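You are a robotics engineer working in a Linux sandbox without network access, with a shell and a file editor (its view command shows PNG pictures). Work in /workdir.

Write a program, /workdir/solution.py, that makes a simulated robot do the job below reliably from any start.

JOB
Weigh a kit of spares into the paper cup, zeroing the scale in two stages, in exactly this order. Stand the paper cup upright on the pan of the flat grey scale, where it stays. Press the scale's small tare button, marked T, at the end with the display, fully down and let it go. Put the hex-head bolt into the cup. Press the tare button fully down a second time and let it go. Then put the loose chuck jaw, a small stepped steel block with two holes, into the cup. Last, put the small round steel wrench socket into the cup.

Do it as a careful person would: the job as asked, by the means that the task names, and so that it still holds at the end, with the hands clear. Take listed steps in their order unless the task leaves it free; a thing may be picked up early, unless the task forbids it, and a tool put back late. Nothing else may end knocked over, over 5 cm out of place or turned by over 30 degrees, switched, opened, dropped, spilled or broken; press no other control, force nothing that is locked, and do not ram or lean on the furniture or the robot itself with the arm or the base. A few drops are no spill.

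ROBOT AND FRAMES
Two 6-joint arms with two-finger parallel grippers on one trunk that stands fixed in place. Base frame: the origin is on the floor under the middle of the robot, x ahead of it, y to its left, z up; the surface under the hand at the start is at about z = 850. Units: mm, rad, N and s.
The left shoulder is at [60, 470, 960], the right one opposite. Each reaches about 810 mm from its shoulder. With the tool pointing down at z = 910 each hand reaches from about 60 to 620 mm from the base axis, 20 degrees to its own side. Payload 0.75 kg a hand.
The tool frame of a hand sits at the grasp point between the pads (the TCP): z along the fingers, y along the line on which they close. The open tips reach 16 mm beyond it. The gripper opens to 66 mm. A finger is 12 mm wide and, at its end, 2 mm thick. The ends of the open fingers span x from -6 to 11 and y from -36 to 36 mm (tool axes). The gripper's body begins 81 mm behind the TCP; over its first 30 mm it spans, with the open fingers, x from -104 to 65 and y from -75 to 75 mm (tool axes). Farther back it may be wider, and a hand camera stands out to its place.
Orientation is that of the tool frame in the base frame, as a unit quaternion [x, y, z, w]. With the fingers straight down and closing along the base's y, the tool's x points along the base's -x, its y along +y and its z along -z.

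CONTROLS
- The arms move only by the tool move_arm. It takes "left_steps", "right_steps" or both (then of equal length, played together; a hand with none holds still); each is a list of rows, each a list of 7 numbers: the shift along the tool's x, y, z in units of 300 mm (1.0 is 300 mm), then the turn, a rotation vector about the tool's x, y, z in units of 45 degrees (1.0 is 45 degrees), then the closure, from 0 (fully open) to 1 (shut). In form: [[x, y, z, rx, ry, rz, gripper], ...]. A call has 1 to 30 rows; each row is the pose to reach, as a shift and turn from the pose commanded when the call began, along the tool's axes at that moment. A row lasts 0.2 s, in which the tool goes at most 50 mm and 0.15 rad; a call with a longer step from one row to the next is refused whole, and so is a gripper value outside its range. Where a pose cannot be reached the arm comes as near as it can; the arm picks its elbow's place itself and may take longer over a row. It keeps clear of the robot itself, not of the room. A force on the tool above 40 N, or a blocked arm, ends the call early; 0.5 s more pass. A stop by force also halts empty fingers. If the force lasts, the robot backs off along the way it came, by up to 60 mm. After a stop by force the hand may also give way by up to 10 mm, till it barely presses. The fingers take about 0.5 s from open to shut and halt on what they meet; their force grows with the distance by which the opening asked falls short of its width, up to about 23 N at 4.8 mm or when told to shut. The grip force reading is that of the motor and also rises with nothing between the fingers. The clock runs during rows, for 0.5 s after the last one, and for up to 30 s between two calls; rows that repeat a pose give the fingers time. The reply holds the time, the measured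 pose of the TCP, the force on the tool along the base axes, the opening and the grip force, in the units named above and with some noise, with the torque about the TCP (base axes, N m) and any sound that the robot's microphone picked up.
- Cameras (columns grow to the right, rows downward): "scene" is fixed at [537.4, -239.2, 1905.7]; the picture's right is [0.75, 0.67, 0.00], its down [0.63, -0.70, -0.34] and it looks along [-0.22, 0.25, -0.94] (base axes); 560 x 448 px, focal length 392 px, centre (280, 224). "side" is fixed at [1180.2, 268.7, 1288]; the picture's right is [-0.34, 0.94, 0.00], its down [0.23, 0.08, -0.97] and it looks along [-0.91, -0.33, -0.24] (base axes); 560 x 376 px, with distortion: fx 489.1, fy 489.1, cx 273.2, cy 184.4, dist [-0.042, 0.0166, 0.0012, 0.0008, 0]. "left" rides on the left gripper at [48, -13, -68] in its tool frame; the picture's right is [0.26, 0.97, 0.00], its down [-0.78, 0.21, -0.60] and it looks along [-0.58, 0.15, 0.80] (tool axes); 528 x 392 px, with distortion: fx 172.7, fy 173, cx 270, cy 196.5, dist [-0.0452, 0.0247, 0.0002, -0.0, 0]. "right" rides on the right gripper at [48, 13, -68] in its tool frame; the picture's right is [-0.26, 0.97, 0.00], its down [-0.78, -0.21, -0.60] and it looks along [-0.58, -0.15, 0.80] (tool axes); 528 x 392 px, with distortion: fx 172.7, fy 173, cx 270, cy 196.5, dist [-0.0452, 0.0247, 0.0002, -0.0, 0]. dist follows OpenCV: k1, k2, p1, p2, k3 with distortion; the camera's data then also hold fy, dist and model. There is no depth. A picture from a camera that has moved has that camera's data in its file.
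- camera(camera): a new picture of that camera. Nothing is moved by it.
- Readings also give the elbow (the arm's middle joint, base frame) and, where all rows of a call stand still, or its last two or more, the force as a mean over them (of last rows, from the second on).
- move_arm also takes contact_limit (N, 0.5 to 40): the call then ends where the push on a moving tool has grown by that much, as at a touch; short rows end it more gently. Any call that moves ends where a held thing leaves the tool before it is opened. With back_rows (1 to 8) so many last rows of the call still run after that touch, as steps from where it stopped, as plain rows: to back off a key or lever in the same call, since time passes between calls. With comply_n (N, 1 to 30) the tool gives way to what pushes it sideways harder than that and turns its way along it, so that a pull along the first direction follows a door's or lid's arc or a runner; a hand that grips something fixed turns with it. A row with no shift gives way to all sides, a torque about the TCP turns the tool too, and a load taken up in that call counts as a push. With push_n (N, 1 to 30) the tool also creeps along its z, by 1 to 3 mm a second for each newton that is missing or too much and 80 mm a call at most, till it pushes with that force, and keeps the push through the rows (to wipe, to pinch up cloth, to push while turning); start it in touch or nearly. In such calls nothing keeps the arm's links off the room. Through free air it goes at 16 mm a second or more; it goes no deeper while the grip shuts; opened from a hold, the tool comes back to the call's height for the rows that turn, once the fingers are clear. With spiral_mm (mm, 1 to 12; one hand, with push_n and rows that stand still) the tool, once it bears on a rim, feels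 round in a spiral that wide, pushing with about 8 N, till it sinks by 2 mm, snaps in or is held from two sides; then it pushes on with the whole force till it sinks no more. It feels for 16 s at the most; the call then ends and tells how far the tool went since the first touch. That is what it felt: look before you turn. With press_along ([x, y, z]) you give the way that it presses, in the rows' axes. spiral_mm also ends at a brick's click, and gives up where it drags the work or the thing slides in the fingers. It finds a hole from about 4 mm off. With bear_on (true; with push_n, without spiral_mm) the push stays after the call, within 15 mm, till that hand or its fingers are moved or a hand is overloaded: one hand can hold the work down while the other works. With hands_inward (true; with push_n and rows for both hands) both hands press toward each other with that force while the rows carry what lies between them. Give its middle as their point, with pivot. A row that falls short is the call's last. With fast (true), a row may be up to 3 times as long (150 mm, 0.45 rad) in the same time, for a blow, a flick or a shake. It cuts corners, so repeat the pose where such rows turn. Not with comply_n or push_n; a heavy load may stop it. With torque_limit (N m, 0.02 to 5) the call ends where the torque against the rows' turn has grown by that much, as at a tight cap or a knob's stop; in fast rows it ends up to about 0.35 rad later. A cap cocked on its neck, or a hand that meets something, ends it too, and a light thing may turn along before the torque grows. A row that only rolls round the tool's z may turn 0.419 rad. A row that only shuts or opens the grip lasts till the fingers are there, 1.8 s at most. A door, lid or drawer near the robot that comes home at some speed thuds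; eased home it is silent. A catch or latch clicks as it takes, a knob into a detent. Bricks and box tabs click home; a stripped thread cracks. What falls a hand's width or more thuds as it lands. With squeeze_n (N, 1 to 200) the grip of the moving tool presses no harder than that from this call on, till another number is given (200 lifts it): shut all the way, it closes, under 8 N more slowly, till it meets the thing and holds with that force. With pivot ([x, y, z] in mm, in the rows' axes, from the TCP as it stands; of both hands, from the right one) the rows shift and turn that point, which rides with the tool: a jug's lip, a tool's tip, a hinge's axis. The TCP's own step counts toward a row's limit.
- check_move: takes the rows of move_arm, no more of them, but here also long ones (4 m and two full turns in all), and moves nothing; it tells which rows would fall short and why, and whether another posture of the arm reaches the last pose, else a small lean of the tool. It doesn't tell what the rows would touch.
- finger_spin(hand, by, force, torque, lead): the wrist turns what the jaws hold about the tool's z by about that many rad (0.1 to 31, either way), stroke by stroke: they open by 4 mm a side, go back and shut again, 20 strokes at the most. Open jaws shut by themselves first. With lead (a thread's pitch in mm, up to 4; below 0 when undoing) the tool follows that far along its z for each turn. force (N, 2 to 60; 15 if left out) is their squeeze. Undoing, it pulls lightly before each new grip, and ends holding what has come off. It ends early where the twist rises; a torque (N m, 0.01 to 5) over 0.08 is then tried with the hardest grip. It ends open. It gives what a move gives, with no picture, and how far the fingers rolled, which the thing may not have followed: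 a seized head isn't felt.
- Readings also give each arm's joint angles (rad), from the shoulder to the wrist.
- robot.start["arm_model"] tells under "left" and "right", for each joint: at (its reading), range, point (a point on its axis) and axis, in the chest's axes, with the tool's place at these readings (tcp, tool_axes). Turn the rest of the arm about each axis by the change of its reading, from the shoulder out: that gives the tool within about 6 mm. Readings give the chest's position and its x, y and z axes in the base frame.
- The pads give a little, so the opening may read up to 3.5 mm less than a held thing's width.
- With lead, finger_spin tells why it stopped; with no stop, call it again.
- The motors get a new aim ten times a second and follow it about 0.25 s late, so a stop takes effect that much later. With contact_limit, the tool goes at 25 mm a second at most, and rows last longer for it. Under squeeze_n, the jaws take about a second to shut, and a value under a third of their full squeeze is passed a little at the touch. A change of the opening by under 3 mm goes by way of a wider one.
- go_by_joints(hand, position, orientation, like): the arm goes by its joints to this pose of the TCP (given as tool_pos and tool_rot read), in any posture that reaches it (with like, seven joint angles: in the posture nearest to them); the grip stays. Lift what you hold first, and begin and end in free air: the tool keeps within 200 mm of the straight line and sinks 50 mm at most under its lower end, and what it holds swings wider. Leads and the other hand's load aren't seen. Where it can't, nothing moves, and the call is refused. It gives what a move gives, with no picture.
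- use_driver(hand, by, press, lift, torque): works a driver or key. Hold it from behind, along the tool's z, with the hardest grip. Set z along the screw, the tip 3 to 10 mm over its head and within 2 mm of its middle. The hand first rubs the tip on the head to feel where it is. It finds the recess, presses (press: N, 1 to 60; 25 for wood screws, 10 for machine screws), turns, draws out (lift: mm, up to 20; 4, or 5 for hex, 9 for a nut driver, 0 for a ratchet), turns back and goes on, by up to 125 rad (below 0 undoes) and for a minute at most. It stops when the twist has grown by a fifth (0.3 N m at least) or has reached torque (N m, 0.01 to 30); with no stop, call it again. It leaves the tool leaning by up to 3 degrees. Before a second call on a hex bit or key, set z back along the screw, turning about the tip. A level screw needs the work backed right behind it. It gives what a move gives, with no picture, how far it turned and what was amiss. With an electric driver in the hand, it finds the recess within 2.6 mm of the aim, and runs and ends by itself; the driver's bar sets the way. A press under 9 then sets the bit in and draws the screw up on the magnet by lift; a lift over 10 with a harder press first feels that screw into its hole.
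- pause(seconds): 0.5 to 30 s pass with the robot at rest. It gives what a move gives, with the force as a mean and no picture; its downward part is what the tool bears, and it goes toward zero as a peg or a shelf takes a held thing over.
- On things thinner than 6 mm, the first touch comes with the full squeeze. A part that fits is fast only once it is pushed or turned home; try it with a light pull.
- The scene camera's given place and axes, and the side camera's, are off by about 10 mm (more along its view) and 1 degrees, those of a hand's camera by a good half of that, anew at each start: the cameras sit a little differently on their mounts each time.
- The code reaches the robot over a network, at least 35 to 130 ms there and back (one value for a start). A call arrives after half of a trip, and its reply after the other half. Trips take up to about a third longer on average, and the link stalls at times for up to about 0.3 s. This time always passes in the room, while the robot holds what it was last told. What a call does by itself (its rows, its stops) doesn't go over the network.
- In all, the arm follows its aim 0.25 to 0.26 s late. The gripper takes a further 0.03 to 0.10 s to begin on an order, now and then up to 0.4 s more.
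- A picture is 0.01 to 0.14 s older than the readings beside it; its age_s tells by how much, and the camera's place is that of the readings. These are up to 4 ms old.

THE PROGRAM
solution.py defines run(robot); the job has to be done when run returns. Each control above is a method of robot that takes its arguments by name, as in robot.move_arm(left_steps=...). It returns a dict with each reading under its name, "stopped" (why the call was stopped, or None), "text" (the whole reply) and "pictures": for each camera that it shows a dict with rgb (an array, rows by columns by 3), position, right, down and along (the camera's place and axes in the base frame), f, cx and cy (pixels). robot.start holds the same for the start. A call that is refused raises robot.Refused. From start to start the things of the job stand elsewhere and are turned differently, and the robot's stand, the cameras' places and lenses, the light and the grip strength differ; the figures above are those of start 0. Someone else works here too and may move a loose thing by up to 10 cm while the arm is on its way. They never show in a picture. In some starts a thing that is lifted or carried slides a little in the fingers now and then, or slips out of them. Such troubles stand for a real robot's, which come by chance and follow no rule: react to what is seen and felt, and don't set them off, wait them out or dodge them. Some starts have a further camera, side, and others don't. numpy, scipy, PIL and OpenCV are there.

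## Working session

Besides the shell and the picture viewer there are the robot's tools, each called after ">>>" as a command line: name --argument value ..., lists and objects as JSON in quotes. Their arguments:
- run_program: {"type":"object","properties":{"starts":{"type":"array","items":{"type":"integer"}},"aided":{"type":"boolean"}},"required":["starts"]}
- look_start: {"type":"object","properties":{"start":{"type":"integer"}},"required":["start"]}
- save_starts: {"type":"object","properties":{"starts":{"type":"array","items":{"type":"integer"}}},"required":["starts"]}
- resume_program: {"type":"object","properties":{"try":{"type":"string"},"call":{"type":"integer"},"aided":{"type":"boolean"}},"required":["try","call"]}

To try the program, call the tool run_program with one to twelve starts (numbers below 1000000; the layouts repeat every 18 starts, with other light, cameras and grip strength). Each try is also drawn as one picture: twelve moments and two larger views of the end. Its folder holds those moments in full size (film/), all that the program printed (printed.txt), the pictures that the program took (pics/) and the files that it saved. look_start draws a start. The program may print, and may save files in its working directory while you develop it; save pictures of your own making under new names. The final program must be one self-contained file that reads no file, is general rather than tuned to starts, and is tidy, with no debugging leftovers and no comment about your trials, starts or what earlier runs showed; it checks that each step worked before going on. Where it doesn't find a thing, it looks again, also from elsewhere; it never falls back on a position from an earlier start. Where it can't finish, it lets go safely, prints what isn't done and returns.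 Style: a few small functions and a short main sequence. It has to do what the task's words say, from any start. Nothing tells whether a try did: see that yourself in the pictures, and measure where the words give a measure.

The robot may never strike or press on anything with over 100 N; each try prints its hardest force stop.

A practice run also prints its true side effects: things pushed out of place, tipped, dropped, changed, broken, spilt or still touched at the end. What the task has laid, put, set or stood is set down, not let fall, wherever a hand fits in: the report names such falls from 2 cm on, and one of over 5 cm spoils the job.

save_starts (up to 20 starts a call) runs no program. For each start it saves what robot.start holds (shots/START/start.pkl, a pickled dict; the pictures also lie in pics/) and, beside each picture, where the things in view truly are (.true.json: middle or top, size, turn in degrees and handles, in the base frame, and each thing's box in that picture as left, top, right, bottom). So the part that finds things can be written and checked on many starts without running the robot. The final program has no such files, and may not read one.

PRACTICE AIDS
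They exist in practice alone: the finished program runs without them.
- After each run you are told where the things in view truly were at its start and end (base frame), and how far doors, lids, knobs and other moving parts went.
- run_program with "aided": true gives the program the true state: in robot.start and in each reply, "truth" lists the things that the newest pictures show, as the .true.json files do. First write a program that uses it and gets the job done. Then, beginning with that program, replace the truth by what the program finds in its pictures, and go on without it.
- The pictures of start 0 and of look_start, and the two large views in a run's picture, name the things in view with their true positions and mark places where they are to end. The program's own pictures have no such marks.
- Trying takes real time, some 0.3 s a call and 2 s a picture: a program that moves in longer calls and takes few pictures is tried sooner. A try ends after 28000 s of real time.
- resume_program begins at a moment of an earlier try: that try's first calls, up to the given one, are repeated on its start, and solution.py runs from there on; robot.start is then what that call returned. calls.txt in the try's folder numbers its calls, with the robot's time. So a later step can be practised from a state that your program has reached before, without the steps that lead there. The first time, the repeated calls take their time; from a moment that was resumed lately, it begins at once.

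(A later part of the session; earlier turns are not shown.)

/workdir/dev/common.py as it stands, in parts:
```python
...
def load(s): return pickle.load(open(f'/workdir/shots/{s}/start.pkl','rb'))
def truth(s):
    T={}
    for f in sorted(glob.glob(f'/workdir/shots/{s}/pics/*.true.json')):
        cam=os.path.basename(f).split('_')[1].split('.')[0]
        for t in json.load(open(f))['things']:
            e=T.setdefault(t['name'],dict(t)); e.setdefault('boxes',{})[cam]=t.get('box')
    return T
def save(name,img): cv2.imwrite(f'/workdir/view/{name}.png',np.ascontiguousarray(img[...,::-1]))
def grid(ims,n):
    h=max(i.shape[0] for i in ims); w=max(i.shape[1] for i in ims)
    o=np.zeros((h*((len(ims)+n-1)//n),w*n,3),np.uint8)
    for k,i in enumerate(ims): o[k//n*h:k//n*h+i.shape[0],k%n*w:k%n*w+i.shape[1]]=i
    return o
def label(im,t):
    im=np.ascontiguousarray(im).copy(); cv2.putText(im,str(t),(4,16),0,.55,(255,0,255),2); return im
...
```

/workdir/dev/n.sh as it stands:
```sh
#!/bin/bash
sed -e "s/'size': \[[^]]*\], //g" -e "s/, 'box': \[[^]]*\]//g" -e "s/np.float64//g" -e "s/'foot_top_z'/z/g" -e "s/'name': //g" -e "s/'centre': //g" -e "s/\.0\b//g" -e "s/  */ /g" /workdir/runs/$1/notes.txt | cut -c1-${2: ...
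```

View /workdir/runs/008_start20/film.png

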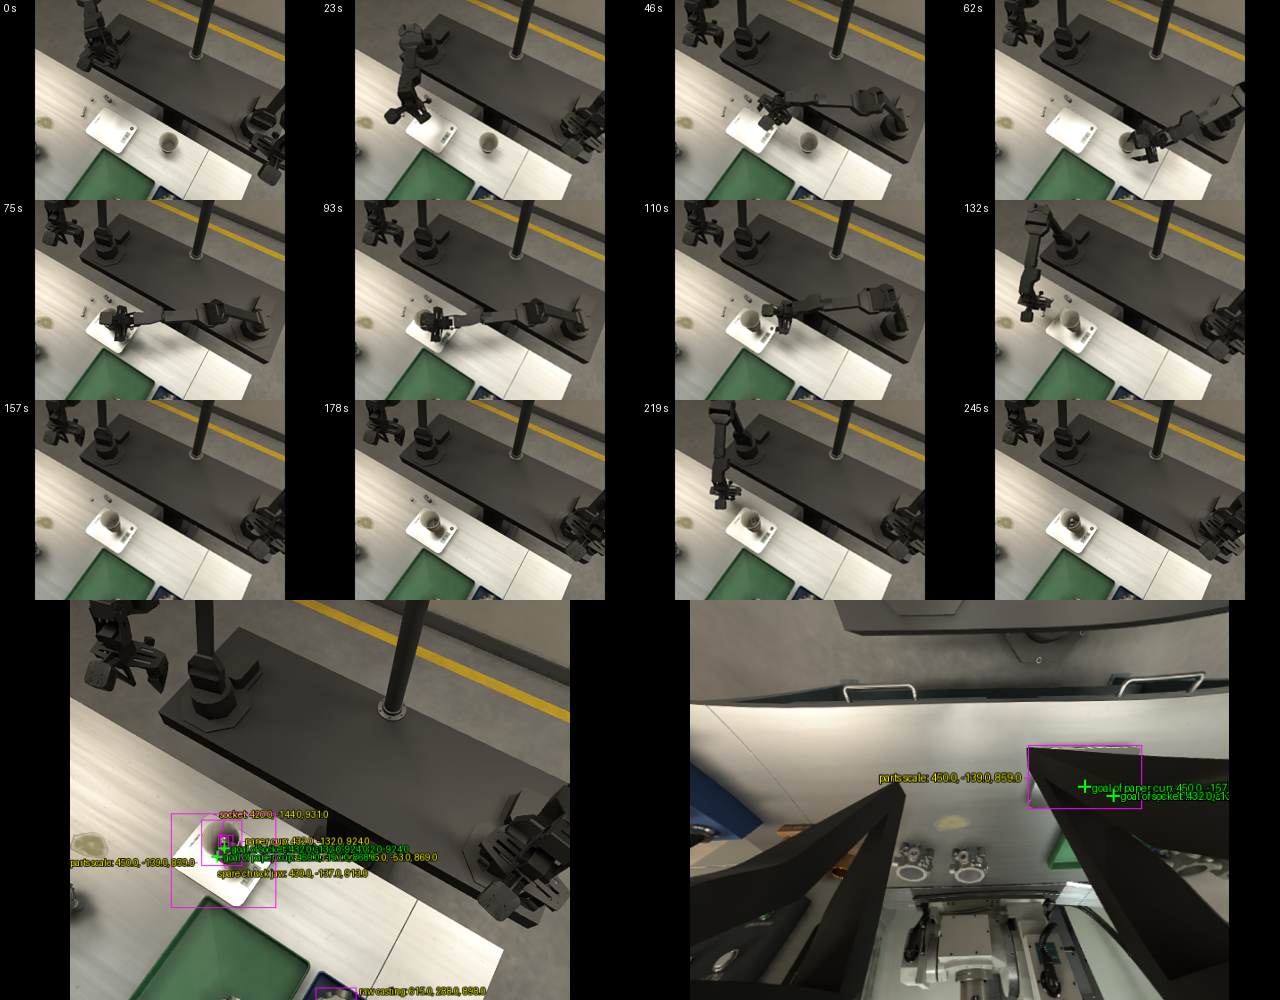

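```bash
cd /workdir/dev && python3 -c "
from common import *
for s in range(18):
    T=truth(s); D=load(s)
    print(s, 'side' in D['pictures'], ' '.join(f\"{n[:9]}:{np.round(t['centre'][:2]).astype(int).tolist()}\" for n,t in T.items()))
"; ./n.sh 008_start20 150 | grep -v '^    [lr] to' | head -120
```

```text
 l to [ 260. 423. 1150.] err [ 4. -0.2 0.6] [0.4 0.1 0.2] F [10.4 -2.2 8.8] gap 66.1 t 1.1 #1
 r to [ 260. -423. 1150.] err [ 5.1 -2.3 1.9] [1. 0.4 0.1] F [9.9 2.9 7.6] gap 66.1 t 2.9 #2
 look 0 scene
scale [ 443.3 -139.32 849.9 -0.01] off [-6.7 -0.32]
 r to [ 426. -160. 1126.] err [-5.8 -2.9 -5.4] [-0.9 -0.2 -0.3] F [-15.2 -14.3 -14.1] gap 66.1 t 14.6 #4
 look 1
cal right 0.82 [ 11.2 -22.39 -1.13 0.03]
 r to [ 447. -141. 1058.] err [0.8 2.6 0.6] [ 0.2 -0.1 -0.3] F [-18.7 -15.8 -11. ] gap 66.1 t 18 #6
 look 2
cal right 0.85 [ 0.91 0.17 5.11 -0.01]
 r to [ 442. -145. 1058.] err [ 1.5 4.7 -17.7] [-1.2 1.3 0.8] F [22.7 21.1 10.9] gap 66.1 t 22.8 #8
 look 3
cal right 0.86 [-3.7 2.28 -2.62 0.01]
 r to [ 345. -228. 1065.] err [ 3.8 1.2 20.3] [ 1.7 1. -2.1] F [7.2 8.7 5.1] gap 66.1 t 26 #10
 look 4
cal right 0.74 [ 5.27 2.6 10.94 -0.02]
 r to [ 450. -139. 1018.] err [-2. -0.5 1.1] [ 0.2 -1.7 0.7] F [-18.5 -17. -9.7] gap 66.1 t 28.4 #12
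 look 5
cal right 0.86 [-0.61 -0.41 -1.03 0. ]
flaws [-1.1 0.8 -0. -0.7 4.4 -0.7 2.1] [-1.9 -6.9 5.3] lens [ 40.5 13.2 -80.4] [(0.79), (0.79), (0.82), (0.83), (0.86)]
 r to [ 359. -331. 1050.] err [ 5.5 6.3 -2.7] [ 0. -0. -0.8] F [12.1 7.5 5.3] gap 66.1 t 30.7 #14
 look 6
 r to [ 513. -259. 1050.] err [-3.5 -4.4 6.2] [ 0.5 -1. 1.2] F [-21.1 -9.3 -12.2] gap 66.1 t 32.5 #16
 look 7
 r to [ 460. -470. 1050.] err [ 9.6 0.1 -9.7] [ 0.3 -0.3 -1.1] F [17.4 0.9 6.8] gap 66.1 t 34.6 #18
 look 8
 r to [ 289. -142. 1050.] err [-13.7 -4.6 5.2] [-1.8 2. -0.3] F [ -7.7 -13.6 -9.2] gap 66.1 t 37.5 #20
 look 9
 r to [ 260. -423. 1150.] err [13.3 8.1 -3.9] [ 1.3 -1.7 1.9] F [ 1.9 0.7 -7.3] gap 66.1 t 40 #22
 l to [ 382. -33. 1095.] err [ -7.3 0. -10.2] [ 1.6 -0.6 0.1] F [-13.7 23.8 -14.1] gap 66.1 t 43.4 #23
 look 10
cal left 0.78 [ 7.18 12.84 -13.85 -0.01]
 l to [ 400. -61. 1034.] err [-2.2 -2.5 -0. ] [ 0. -0.3 -0.6] F [-11.1 16. -5. ] gap 66.1 t 46.3 #25
 look 11
cal left 0.78 [-0.17 -2.09 0.28 0.01]
 l to [ 400. -61. 1034.] err [ 4.3 -0.5 -8.7] [0.2 0.6 0.9] F [ 5.2 -7.7 4. ] gap 66.1 t 51 #27
 look 12
cal left 0.80 [ 3.37 0.93 -0.41 0.01]
 l to [ 376. -23. 1065.] err [ 0.9 -2.4 -6.9] [ 1.1 0.5 -0.3] F [ 14.4 -20.6 6.8] gap 66.1 t 54 #29
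 look 13
cal left 0.78 [ 0.02 -0.28 1.05 -0. ]
 l to [411. -78. 999.] err [-4.8 4. 14.8] [-1.3 -0.9 -0.1] F [-16.6 25.4 -9.7] gap 66.1 t 55.6 #31
 look 14
cal left 0.76 [-0.14 1.15 -0.82 0.01]
flaws [-0.3 1.4 -0. 0.4 2.2 -1.9 0.1] [-0.4 3.2 24.4] lens [ 56.5 -8.8 -88.1] [(0.82), (0.74), (0.76), (0.8), (0.78)]
 look 15 scene
 l to [ 378. 148. 1110.] err [ 9. -8. -14.] [ 0.8 0.9 -0.5] F [-1.1 0. -8.1] gap 66.1 t 58 #34
 look 16
spot paper cup true [378. 148. 850. 0.23] tilt 0 0.29/0.59 [ 6.4 -2.6 0.1 -0.2] 0.23/0.53 [12. -3.2 0. -0.2] 0.16/0.45 [ 6.8 3.4 -0. -0.2]
cup lean 43 goal [ 426. -133. 868.]
 l to [ 421. 167. 1047.] err [-0.1 5.4 11.5] [-0.8 0. 1.7] F [13. -9.4 2.9] gap 66.1 t 60.5 #36
 l to [ 421. 167. 1012.] err [ 1.6 5.1 15.4] [-1.2 -2.1 1. ] F [ 2.8 -0.2 6.2] gap 66.1 t 61.6 #37
 look 17
spot paper cup true [378. 148. 850. 0.23] tilt 0 -0.12/0.27 [ 24.2 -17.4 0. -0.2] -0.13/0.37 [ 14.2 -10.6 0.2 -0.2] -0.22/0.22 [15.9 -5.9 0.1 -0.2]
MISSED
 l to [414. 170. 996.] err [ 0.9 -0. 0.7] [ 0.2 -0.1 0.1] F [ 2.2 -0.1 6.8] gap 33.1 t 63 #39
 l to [414. 170. 976.] err [-1.2 0.3 -0.4] [ 0.3 -0. -0.3] F [ 1.8 -1.2 6.6] gap 33.1 t 64 #40
 l to [414. 170. 958.] err [0.8 1.6 1. ] [ 0.2 -0. 0.1] F [ 1.7 -0.9 6.4] gap 33.1 t 65 #41
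 l to [414. 170. 946.] err [ 0.6 2.2 -1.3] [0.1 0. 0.7] F [ 4. -0.9 6.5] gap 33.1 t 65.8 #42
 l to [414. 170. 984.] err [ -4. -0.8 -21.3] [ 0.9 2.1 -0.5] F [-0.4 -0.2 -9.8] gap 6.4 t 68.2 #44
 l to [414. 170. 984.] err [-0.2 -0.9 1.6] [ 0. -0.1 -0.3] F [-1.6 0.5 -9.8] gap 6.4 t 69.2 #45
gap 6.4
 l to [ 466. -120. 984.] err [-3. -4.4 9.5] [-0.5 -0.3 -1.8] F [-15.4 21.2 -3.6] gap 4.1 t 72.8 #46
 l to [ 466. -120. 984.] err [ 0.8 -2.8 -6.6] [ 0.1 0. -0.3] F [ 14. -17.5 5.2] gap 4.1 t 73.6 #47
 l to [ 466. -120. 984.] err [ -0.1 -0.9 -11.1] [ 0.6 0.5 -0.1] F [ 19.7 -26.5 2.2] gap 4.1 t 74.5 #48
 look 18 scene
held {'paper cup', [432, -145, 942], 'yaw': 13, 'tilt': 17, z: [875, 1009]}
 !! stopped in row 1 (left hand): the force on the tool passed its limit at 40 N (the readings are from after the stop); the commanded pose is now the
 l to [ 466. -120. 973.] err [ 0.7 1.2 -6.7] [0.5 0.3 0.6] F [ 6.5 -8.9 2.7] gap 3.2 t 75.8 #50
 !! None ['stops so far: 1, the hardest at 40 N']
 l to [ 466. -120. 963.] err [ 0.1 -0.6 -1.6] [-0. 0.3 0.3] F [ 12.7 -17.5 6.2] gap 3.2 t 76.6 #51
 !! None ['stops so far: 1, the hardest at 40 N']
 !! None ['stops so far: 1, the hardest at 40 N']
 l to [ 450. -83. 1035.] err [ 2.5 -2.4 -10.9] [ 0.7 0.4 -0. ] F [ 19.6 -26.1 5.7] gap 40 t 80 #53
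 !! None ['stops so far: 1, the hardest at 40 N']
 l to [ 367. -36. 1102.] err [-2.9 -2.1 -1.2] [ 0.9 -0.3 -1.2] F [ -3.1 5.5 -10.7] gap 66.1 t 81.7 #54
 look 19
spot paper cup true [ 445. -165. 868. 0.42] tilt 0 0.49/0.77 [ 3.5 -3.9 0. -0.4] 0.47/0.74 [ 0.4 0.6 0. -0.3] 0.34/0.66 [-1.8 -4.1 0. -0.4]
RETRY stand_cup
 look 20 scene
 !! None ['stops so far: 1, the hardest at 40 N']
 l to [ 380. -57. 1077.] err [-2.7 1.1 26.2] [-2.1 -1.3 -0.3] F [-1.4 1.7 2.9] gap 66.1 t 83.3 #57
 look 21
spot paper cup true [ 445. -165. 868. 0.42] tilt 0 0.47/0.77 [ 2.6 -6.2 0.1 -0.4] 0.47/0.75 [ 1.6 -2.5 0.1 -0.3] 0.30/0.66 [ 4.5 -11.7 -0. -0.4]
cup lean 57 goal [ 426. -133. 868.]
 !! None ['left hand out of reach, approached as far as the arm can: row 4 (row 4: the arm is stretched; short by 10 mm and 0.035 rad)', 'stops so far
 l to [ 489. -160. 1066.] err [-29.6 32.3 5.6] [ 6.8 2.2 -0.1] F [-9. 10.2 -0.3] gap 66.1 t 85.2 #59
 !! None ['left hand out of reach, approached as far as the arm can: row 2 (row 2: the arm is stretched; short by 30 mm and 0.07 rad)', 'stops so far:
 l to [ 489. -160. 1031.] err [-15.1 16.5 21.1] [3. 1. 0.] F [-5.6 6.8 0.3] gap 66.1 t 86.3 #60
 look 22
spot paper cup true [ 445. -165. 868. 0.42] tilt 0 0.04/0.24 [ 16. -25.3 0. -0.4] -0.10/0.02 [ 10.3 -11.4 0. -0.5] -0.13/-0.00 [13.5 -9.7 -0. -0.4]
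MISSED
 !! None ['stops so far: 1, the hardest at 40 N']
 l to [ 486. -153. 1016.] err [ 1.5 1.8 -34.1] [2.2 1.8 0.5] F [ 22. -29.9 0.5] gap 33.1 t 87.7 #62
 !! None ['stops so far: 1, the hardest at 40 N']
 l to [ 486. -153. 996.] err [ 1.3 0.5 -0.6] [-0.2 0.1 0.3] F [ 24. -32.3 2.8] gap 33.1 t 88.5 #63
 !! None ['stops so far: 1, the hardest at 40 N']
 l to [ 486. -153. 978.] err [1.8 0.8 3. ] [-0.4 -0.1 0.5] F [ 2.3 -3.9 0.4] gap 33.1 t 90 #64
 !! None ['stops so far: 1, the hardest at 40 N']
 l to [ 486. -153. 966.] err [-0.5 -0.5 7.8] [-0.4 -0.4 0. ] F [ 7.8 -9.5 5.9] gap 33.1 t 90.9 #65
 !! None ['stops so far: 1, the hardest at 40 N']
 l to [ 486. -153. 966.] err [-1. -0.1 4.8] [-0.3 -0.3 -0. ] F [ 5. -5.5 5.8] gap 33.1 t 91.7 #66
 !! None ['stops so far: 1, the hardest at 40 N']
 !! None ['stops so far: 1, the hardest at 40 N']
 l to [ 486. -153. 986.] err [-1.8 -1. -6.1] [ 0.4 0.2 -0.4] F [-20.6 27.4 -3.6] gap 5.5 t 93.9 #68
 !! None ['stops so far: 1, the hardest at 40 N']
 l to [ 486. -153. 986.] err [-0.5 0.2 -6.5] [ 0.5 0.3 -0.3] F [-2.3 2.7 0.6] gap 5.5 t 94.7 #69
 !! None ['stops so far: 1, the hardest at 40 N']
 l to [ 486. -153. 986.] err [ 0.4 0.6 -5.6] [ 0.4 0.3 -0.1] F [-7.8 9. -2.3] gap 5.5 t 95.5 #70
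gap 5.5
 !! None ['stops so far: 1, the hardest at 40 N']
 l to [ 467. -121. 986.] err [ 2.5 -0.8 -13.2] [0.7 0.2 0.6] F [ 17.4 -24. -0.4] gap 5.5 t 96.5 #71
 !! None ['stops so far: 1, the hardest at 40 N']
 l to [ 467. -121. 986.] err [-0.2 -0.8 0.4] [-0.4 0. 0.1] F [ 18. -23. -0.8] gap 5.5 t 97.3 #72
 look 23 scene
held {'paper cup', [427, -132, 940], 'yaw': 21, 'tilt': 3, z: [881, 999]}
 !! None ['stops so far: 1, the hardest at 40 N']
 l to [ 467. -121. 975.] err [0.1 0.8 7.2] [-0.1 0. -0. ] F [ 14.3 -19.3 1.3] gap 5.5 t 98.1 #74
 !! None ['stops so far: 1, the hardest at 40 N']
 l to [ 467. -121. 965.] err [ 1.8 2.5 11.4] [-0.5 -0.9 0.4] F [ 11. -10.6 2.6] gap 5.5 t 99.1 #75Traceback (most recent call last):
  File "<string>", line 5, in <module>
    print(s, 'side' in D['pictures'], ' '.join(f"{n[:9]}:{np.round(t['centre'][:2]).astype(int).tolist()}" for n,t in T.items()))
                                      ~~~~~~~~^^^^^^^^^^^^^^^^^^^^^^^^^^^^^^^^^^^^^^^^^^^^^^^^^^^^^^^^^^^^^^^^^^^^^^^^^^^^^^^^^^
  File "<string>", line 5, in <genexpr>
    print(s, 'side' in D['pictures'], ' '.join(f"{n[:9]}:{np.round(t['centre'][:2]).astype(int).tolist()}" for n,t in T.items()))
                                                                   ~^^^^^^^^^^
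KeyError: 'centre'
```

```bash
cd /workdir/dev && python3 -c "
from common import *
for s in range(18):
    T=truth(s); D=load(s)
    print(s, 'side' in D['pictures'], ' '.join(f\"{n[:11]}:{np.round(t.get('centre',t.get('top',[0,0]))[:2]).astype(int).tolist()}\".replace(', ',',') for n,t in T.items()))
print(truth(0))
"; ls /workdir/runs; ls /workdir/shots/0/pics
```

```text
0 True paper cup:[423,288] parts scale:[416,-18] parts scale:[361,86] bolt:[542,-310] spare chuck:[479,-144] socket:[444,-303] parts scale:[416,0]
1 True paper cup:[377,388] parts scale:[366,82] parts scale:[311,186] bolt:[392,-229] spare chuck:[311,-76] socket:[446,-47] parts scale:[366,100] pin gauge:[531,-576] hex key:[516,-450] pin gauge b:[531,-640] parts tray:[603,275] left table :[432,240]
2 True paper cup:[378,148] parts scale:[450,-157] parts scale:[395,-53] bolt:[447,-325] spare chuck:[323,-260] socket:[371,-335] parts scale:[450,-139] red-marked :[614,425]
3 True paper cup:[341,337] parts scale:[372,32] parts scale:[317,136] bolt:[557,-189] spare chuck:[337,-134] socket:[443,-227] parts scale:[372,50]
4 True paper cup:[421,221] parts scale:[420,-18] parts scale:[365,86] bolt:[466,-330] spare chuck:[301,-96] socket:[485,-244] parts scale:[420,0]
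5 True paper cup:[293,205] parts scale:[350,-18] parts scale:[295,86] bolt:[428,-326] spare chuck:[269,-197] socket:[411,-180] parts scale:[350,0] parts tray:[587,175] left table :[382,140]
6 True paper cup:[474,126] parts scale:[450,-133] parts scale:[395,-29] bolt:[447,-453] spare chuck:[360,-379] socket:[301,-381] parts scale:[450,-115] red-marked :[614,449] raw casting:[615,312]
7 True paper cup:[307,165] parts scale:[400,-49] parts scale:[345,55] bolt:[361,-219] spare chuck:[362,-294] socket:[248,-356] parts scale:[400,-31] red-marked :[564,533] raw casting:[565,396]
8 True paper cup:[381,287] parts scale:[400,-41] parts scale:[345,63] bolt:[533,-172] spare chuck:[267,-128] socket:[330,-253] parts scale:[400,-23]
9 True paper cup:[334,239] parts scale:[365,32] parts scale:[310,136] bolt:[495,-166] spare chuck:[298,-222] socket:[367,-93] parts scale:[365,50] parts tray:[602,225] left table :[382,190] raw casting:[530,477] machined pu:[660,294]
10 True paper cup:[441,248] parts scale:[450,-84] parts scale:[395,20] bolt:[480,-396] spare chuck:[336,-251] socket:[473,-311] parts scale:[450,-66] red-marked :[614,498] raw casting:[615,361]
11 True paper cup:[419,337] parts scale:[414,32] parts scale:[359,136] bolt:[502,-127] spare chuck:[380,-156] socket:[293,-75] parts scale:[414,50] hex key:[564,-500] pin gauge:[579,-626] left table :[432,190]
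12 True paper cup:[338,368] parts scale:[362,32] parts scale:[307,136] bolt:[511,-113] spare chuck:[301,-148] socket:[323,-236] parts scale:[362,50] hex key:[512,-500] pin gauge:[527,-626] parts tray:[599,225] pin gauge b:[527,-690] machined pu:[639,-400] left table :[432,190] raw casting:[527,477]
13 True paper cup:[382,317] parts scale:[426,32] parts scale:[371,136] bolt:[419,-115] spare chuck:[451,-183] socket:[384,-208] parts scale:[426,50]
14 True paper cup:[324,192] parts scale:[400,-28] parts scale:[345,76] bolt:[501,-247] spare chuck:[319,-284] socket:[385,-331] parts scale:[400,-10] left table :[382,90]
15 True paper cup:[356,209] parts scale:[382,-18] parts scale:[327,86] bolt:[530,-106] spare chuck:[342,-230] socket:[452,-320] parts scale:[382,0]
16 True paper cup:[377,196] parts scale:[367,-68] parts scale:[312,36] bolt:[442,-217] spare chuck:[330,-260] socket:[461,-267] parts scale:[367,-50] parts tray:[604,125] left table :[432,90]
17 True paper cup:[330,203] parts scale:[375,-18] parts scale:[320,86] bolt:[479,-306] spare chuck:[312,-182] socket:[305,-324] parts scale:[375,0]
{'paper cup': {'name': 'paper cup', 'centre': [423.0, 288.0, 906.0], 'size': [90.0, 88.0, 112.0], 'yaw': -170.0, 'tilt': 0, 'foot_top_z': [850.0, 962.0], 'box': [317, 164, 349, 218], 'boxes': {'left': [317, 164, 349, 218], 'right': [464, 100, 556, 171], 'scene': [359, 164, 395, 205], 'side': [421, 263, 481, 348]}}, 'parts scale pan': {'name': 'parts scale pan', 'top': [416.0, -18.0, 868.0], 'size': [146.0, 140.0], 'yaw': -180.0, 'boxes': {'left': None, 'right': None, 'scene': None, 'side': None}}, 'parts scale tare button': {'name': 'parts scale tare button', 'centre': [361.0, 86.0, 869.0], 'handles': [[361.0, 86.0, 871.0]], 'moves': 'slides', 'axis': [0.0, 0.0, -1.0], 'now': -0.0, 'shut_open':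 [0.0, 2.0], 'box': [249, 131, 258, 140], 'boxes': {'left': [249, 131, 258, 140], 'right': [379, 117, 389, 128], 'scene': [306, 226, 313, 232], 'side': [327, 289, 337, 294]}}, 'bolt': {'name': 'bolt', 'centre': [542.0, -310.0, 859.0], 'size': [58.0, 20.0, 17.0], 'yaw': -40.0, 'tilt': 0, 'foot_top_z': [850.0, 867.0], 'boxes': {'left': None, 'right': [226, 212, 236, 227], 'scene': [258, 376, 267, 401], 'side': [77, 295, 111, 312]}}, 'spare chuck jaw': {'name': 'spare chuck jaw', 'centre': [479.0, -144.0, 868.0], 'size': [50.0, 21.0, 36.0], 'yaw': -12.0, 'tilt': 0, 'foot_top_z': [850.0, 886.0], 'boxes': {'left': None, 'right': [276, 183, 285, 204], 'scene': [280, 311, 297, 331], 'side': [178, 285, 203, 315]}}, 'socket': {'name': 'socket', 'centre': [444.0, -303.0, 864.0], 'size': [26.0, 23.0, 28.0], 'yaw': 167.0, 'tilt': 0, 'foot_top_z': [850.0, 878.0], 'box': [54, 124, 73, 132], 'boxes': {'left': [54, 124, 73, 132], 'right': [213, 190, 221, 199], 'scene': [232, 355, 240, 363], 'side': [125, 276, 135, 288]}}, 'parts scale': {'name': 'parts scale', 'centre': [416.0, 0.0, 859.0], 'size': [170.0, 220.0, 18.0], 'yaw': -180.0, 'tilt': 0, 'foot_top_z': [850.0, 868.0], 'box': [150, 96, 266, 188], 'boxes': {'left': [150, 96, 266, 188], 'right': [282, 103, 398, 197], 'scene': [258, 219, 351, 313], 'side': [206, 271, 346, 326]}}}
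002_start0
003_start0
003_start3
003_start5
004_start17
005_start0
005_start2
006_start0
007_start2
007_start6
008_start19
008_start20
000_left.json
000_left.png
000_left.true.json
000_right.json
000_right.png
000_right.true.json
000_scene.json
000_scene.png
000_scene.true.json
000_side.json
000_side.png
000_side.true.json
```

```bash
cd /workdir/dev && python3 -c "
from common import *
ims=[label(cv2.resize(load(s)['pictures']['side']['rgb'],(420,282)),s) for s in (0,1,2,5,6,7,9,11,12,14,16,17)]
save('a',grid(ims,3))
"; python3 - <<'E'
import pickle,numpy as np
D=pickle.load(open('/workdir/shots/0/start.pkl','rb'))
m=D['arm_model']['left']
for k in m: print(k,np.round(m[k],2).tolist() if not isinstance(m[k],str) else m[k])
E
```

```text
at [1.05, 0.3, 0.0, 0.86, 0.0, 1.99, 1.04]
range [[-3.05, 3.05], [-1.82, 1.22], [0.0, 0.0], [0.03, 3.11], [-3.05, 3.05], [-1.83, 2.2], [-3.05, 3.05]]
point [[60.0, 470.0, -48.0], [60.0, 470.0, 0.0], [60.0, 470.0, 0.0], [133.2, 343.8, 268.8], [225.1, 185.3, 349.1], [271.1, 106.1, 389.2], [270.3, 106.9, 284.5]]
axis [[0.0, 0.0, -1.0], [0.86, 0.5, 0.0], [0.0, 0.0, 0.0], [0.86, 0.5, 0.0], [-0.46, 0.79, -0.4], [0.87, 0.5, -0.0], [0.01, -0.01, 1.0]]Traceback (most recent call last):
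  File "<stdin>", line 4, in <module>
    return _wrapfunc(a, 'round', decimals=decimals, out=out)
    return _wrapit(obj, method, *args, **kwds)
    result = getattr(arr, method)(*args, **kwds)
numpy._core._exceptions._UFuncOutputCastingError: Cannot cast ufunc 'multiply' output from dtype('float64') to dtype('bool') with casting rule 'same_kind'
```

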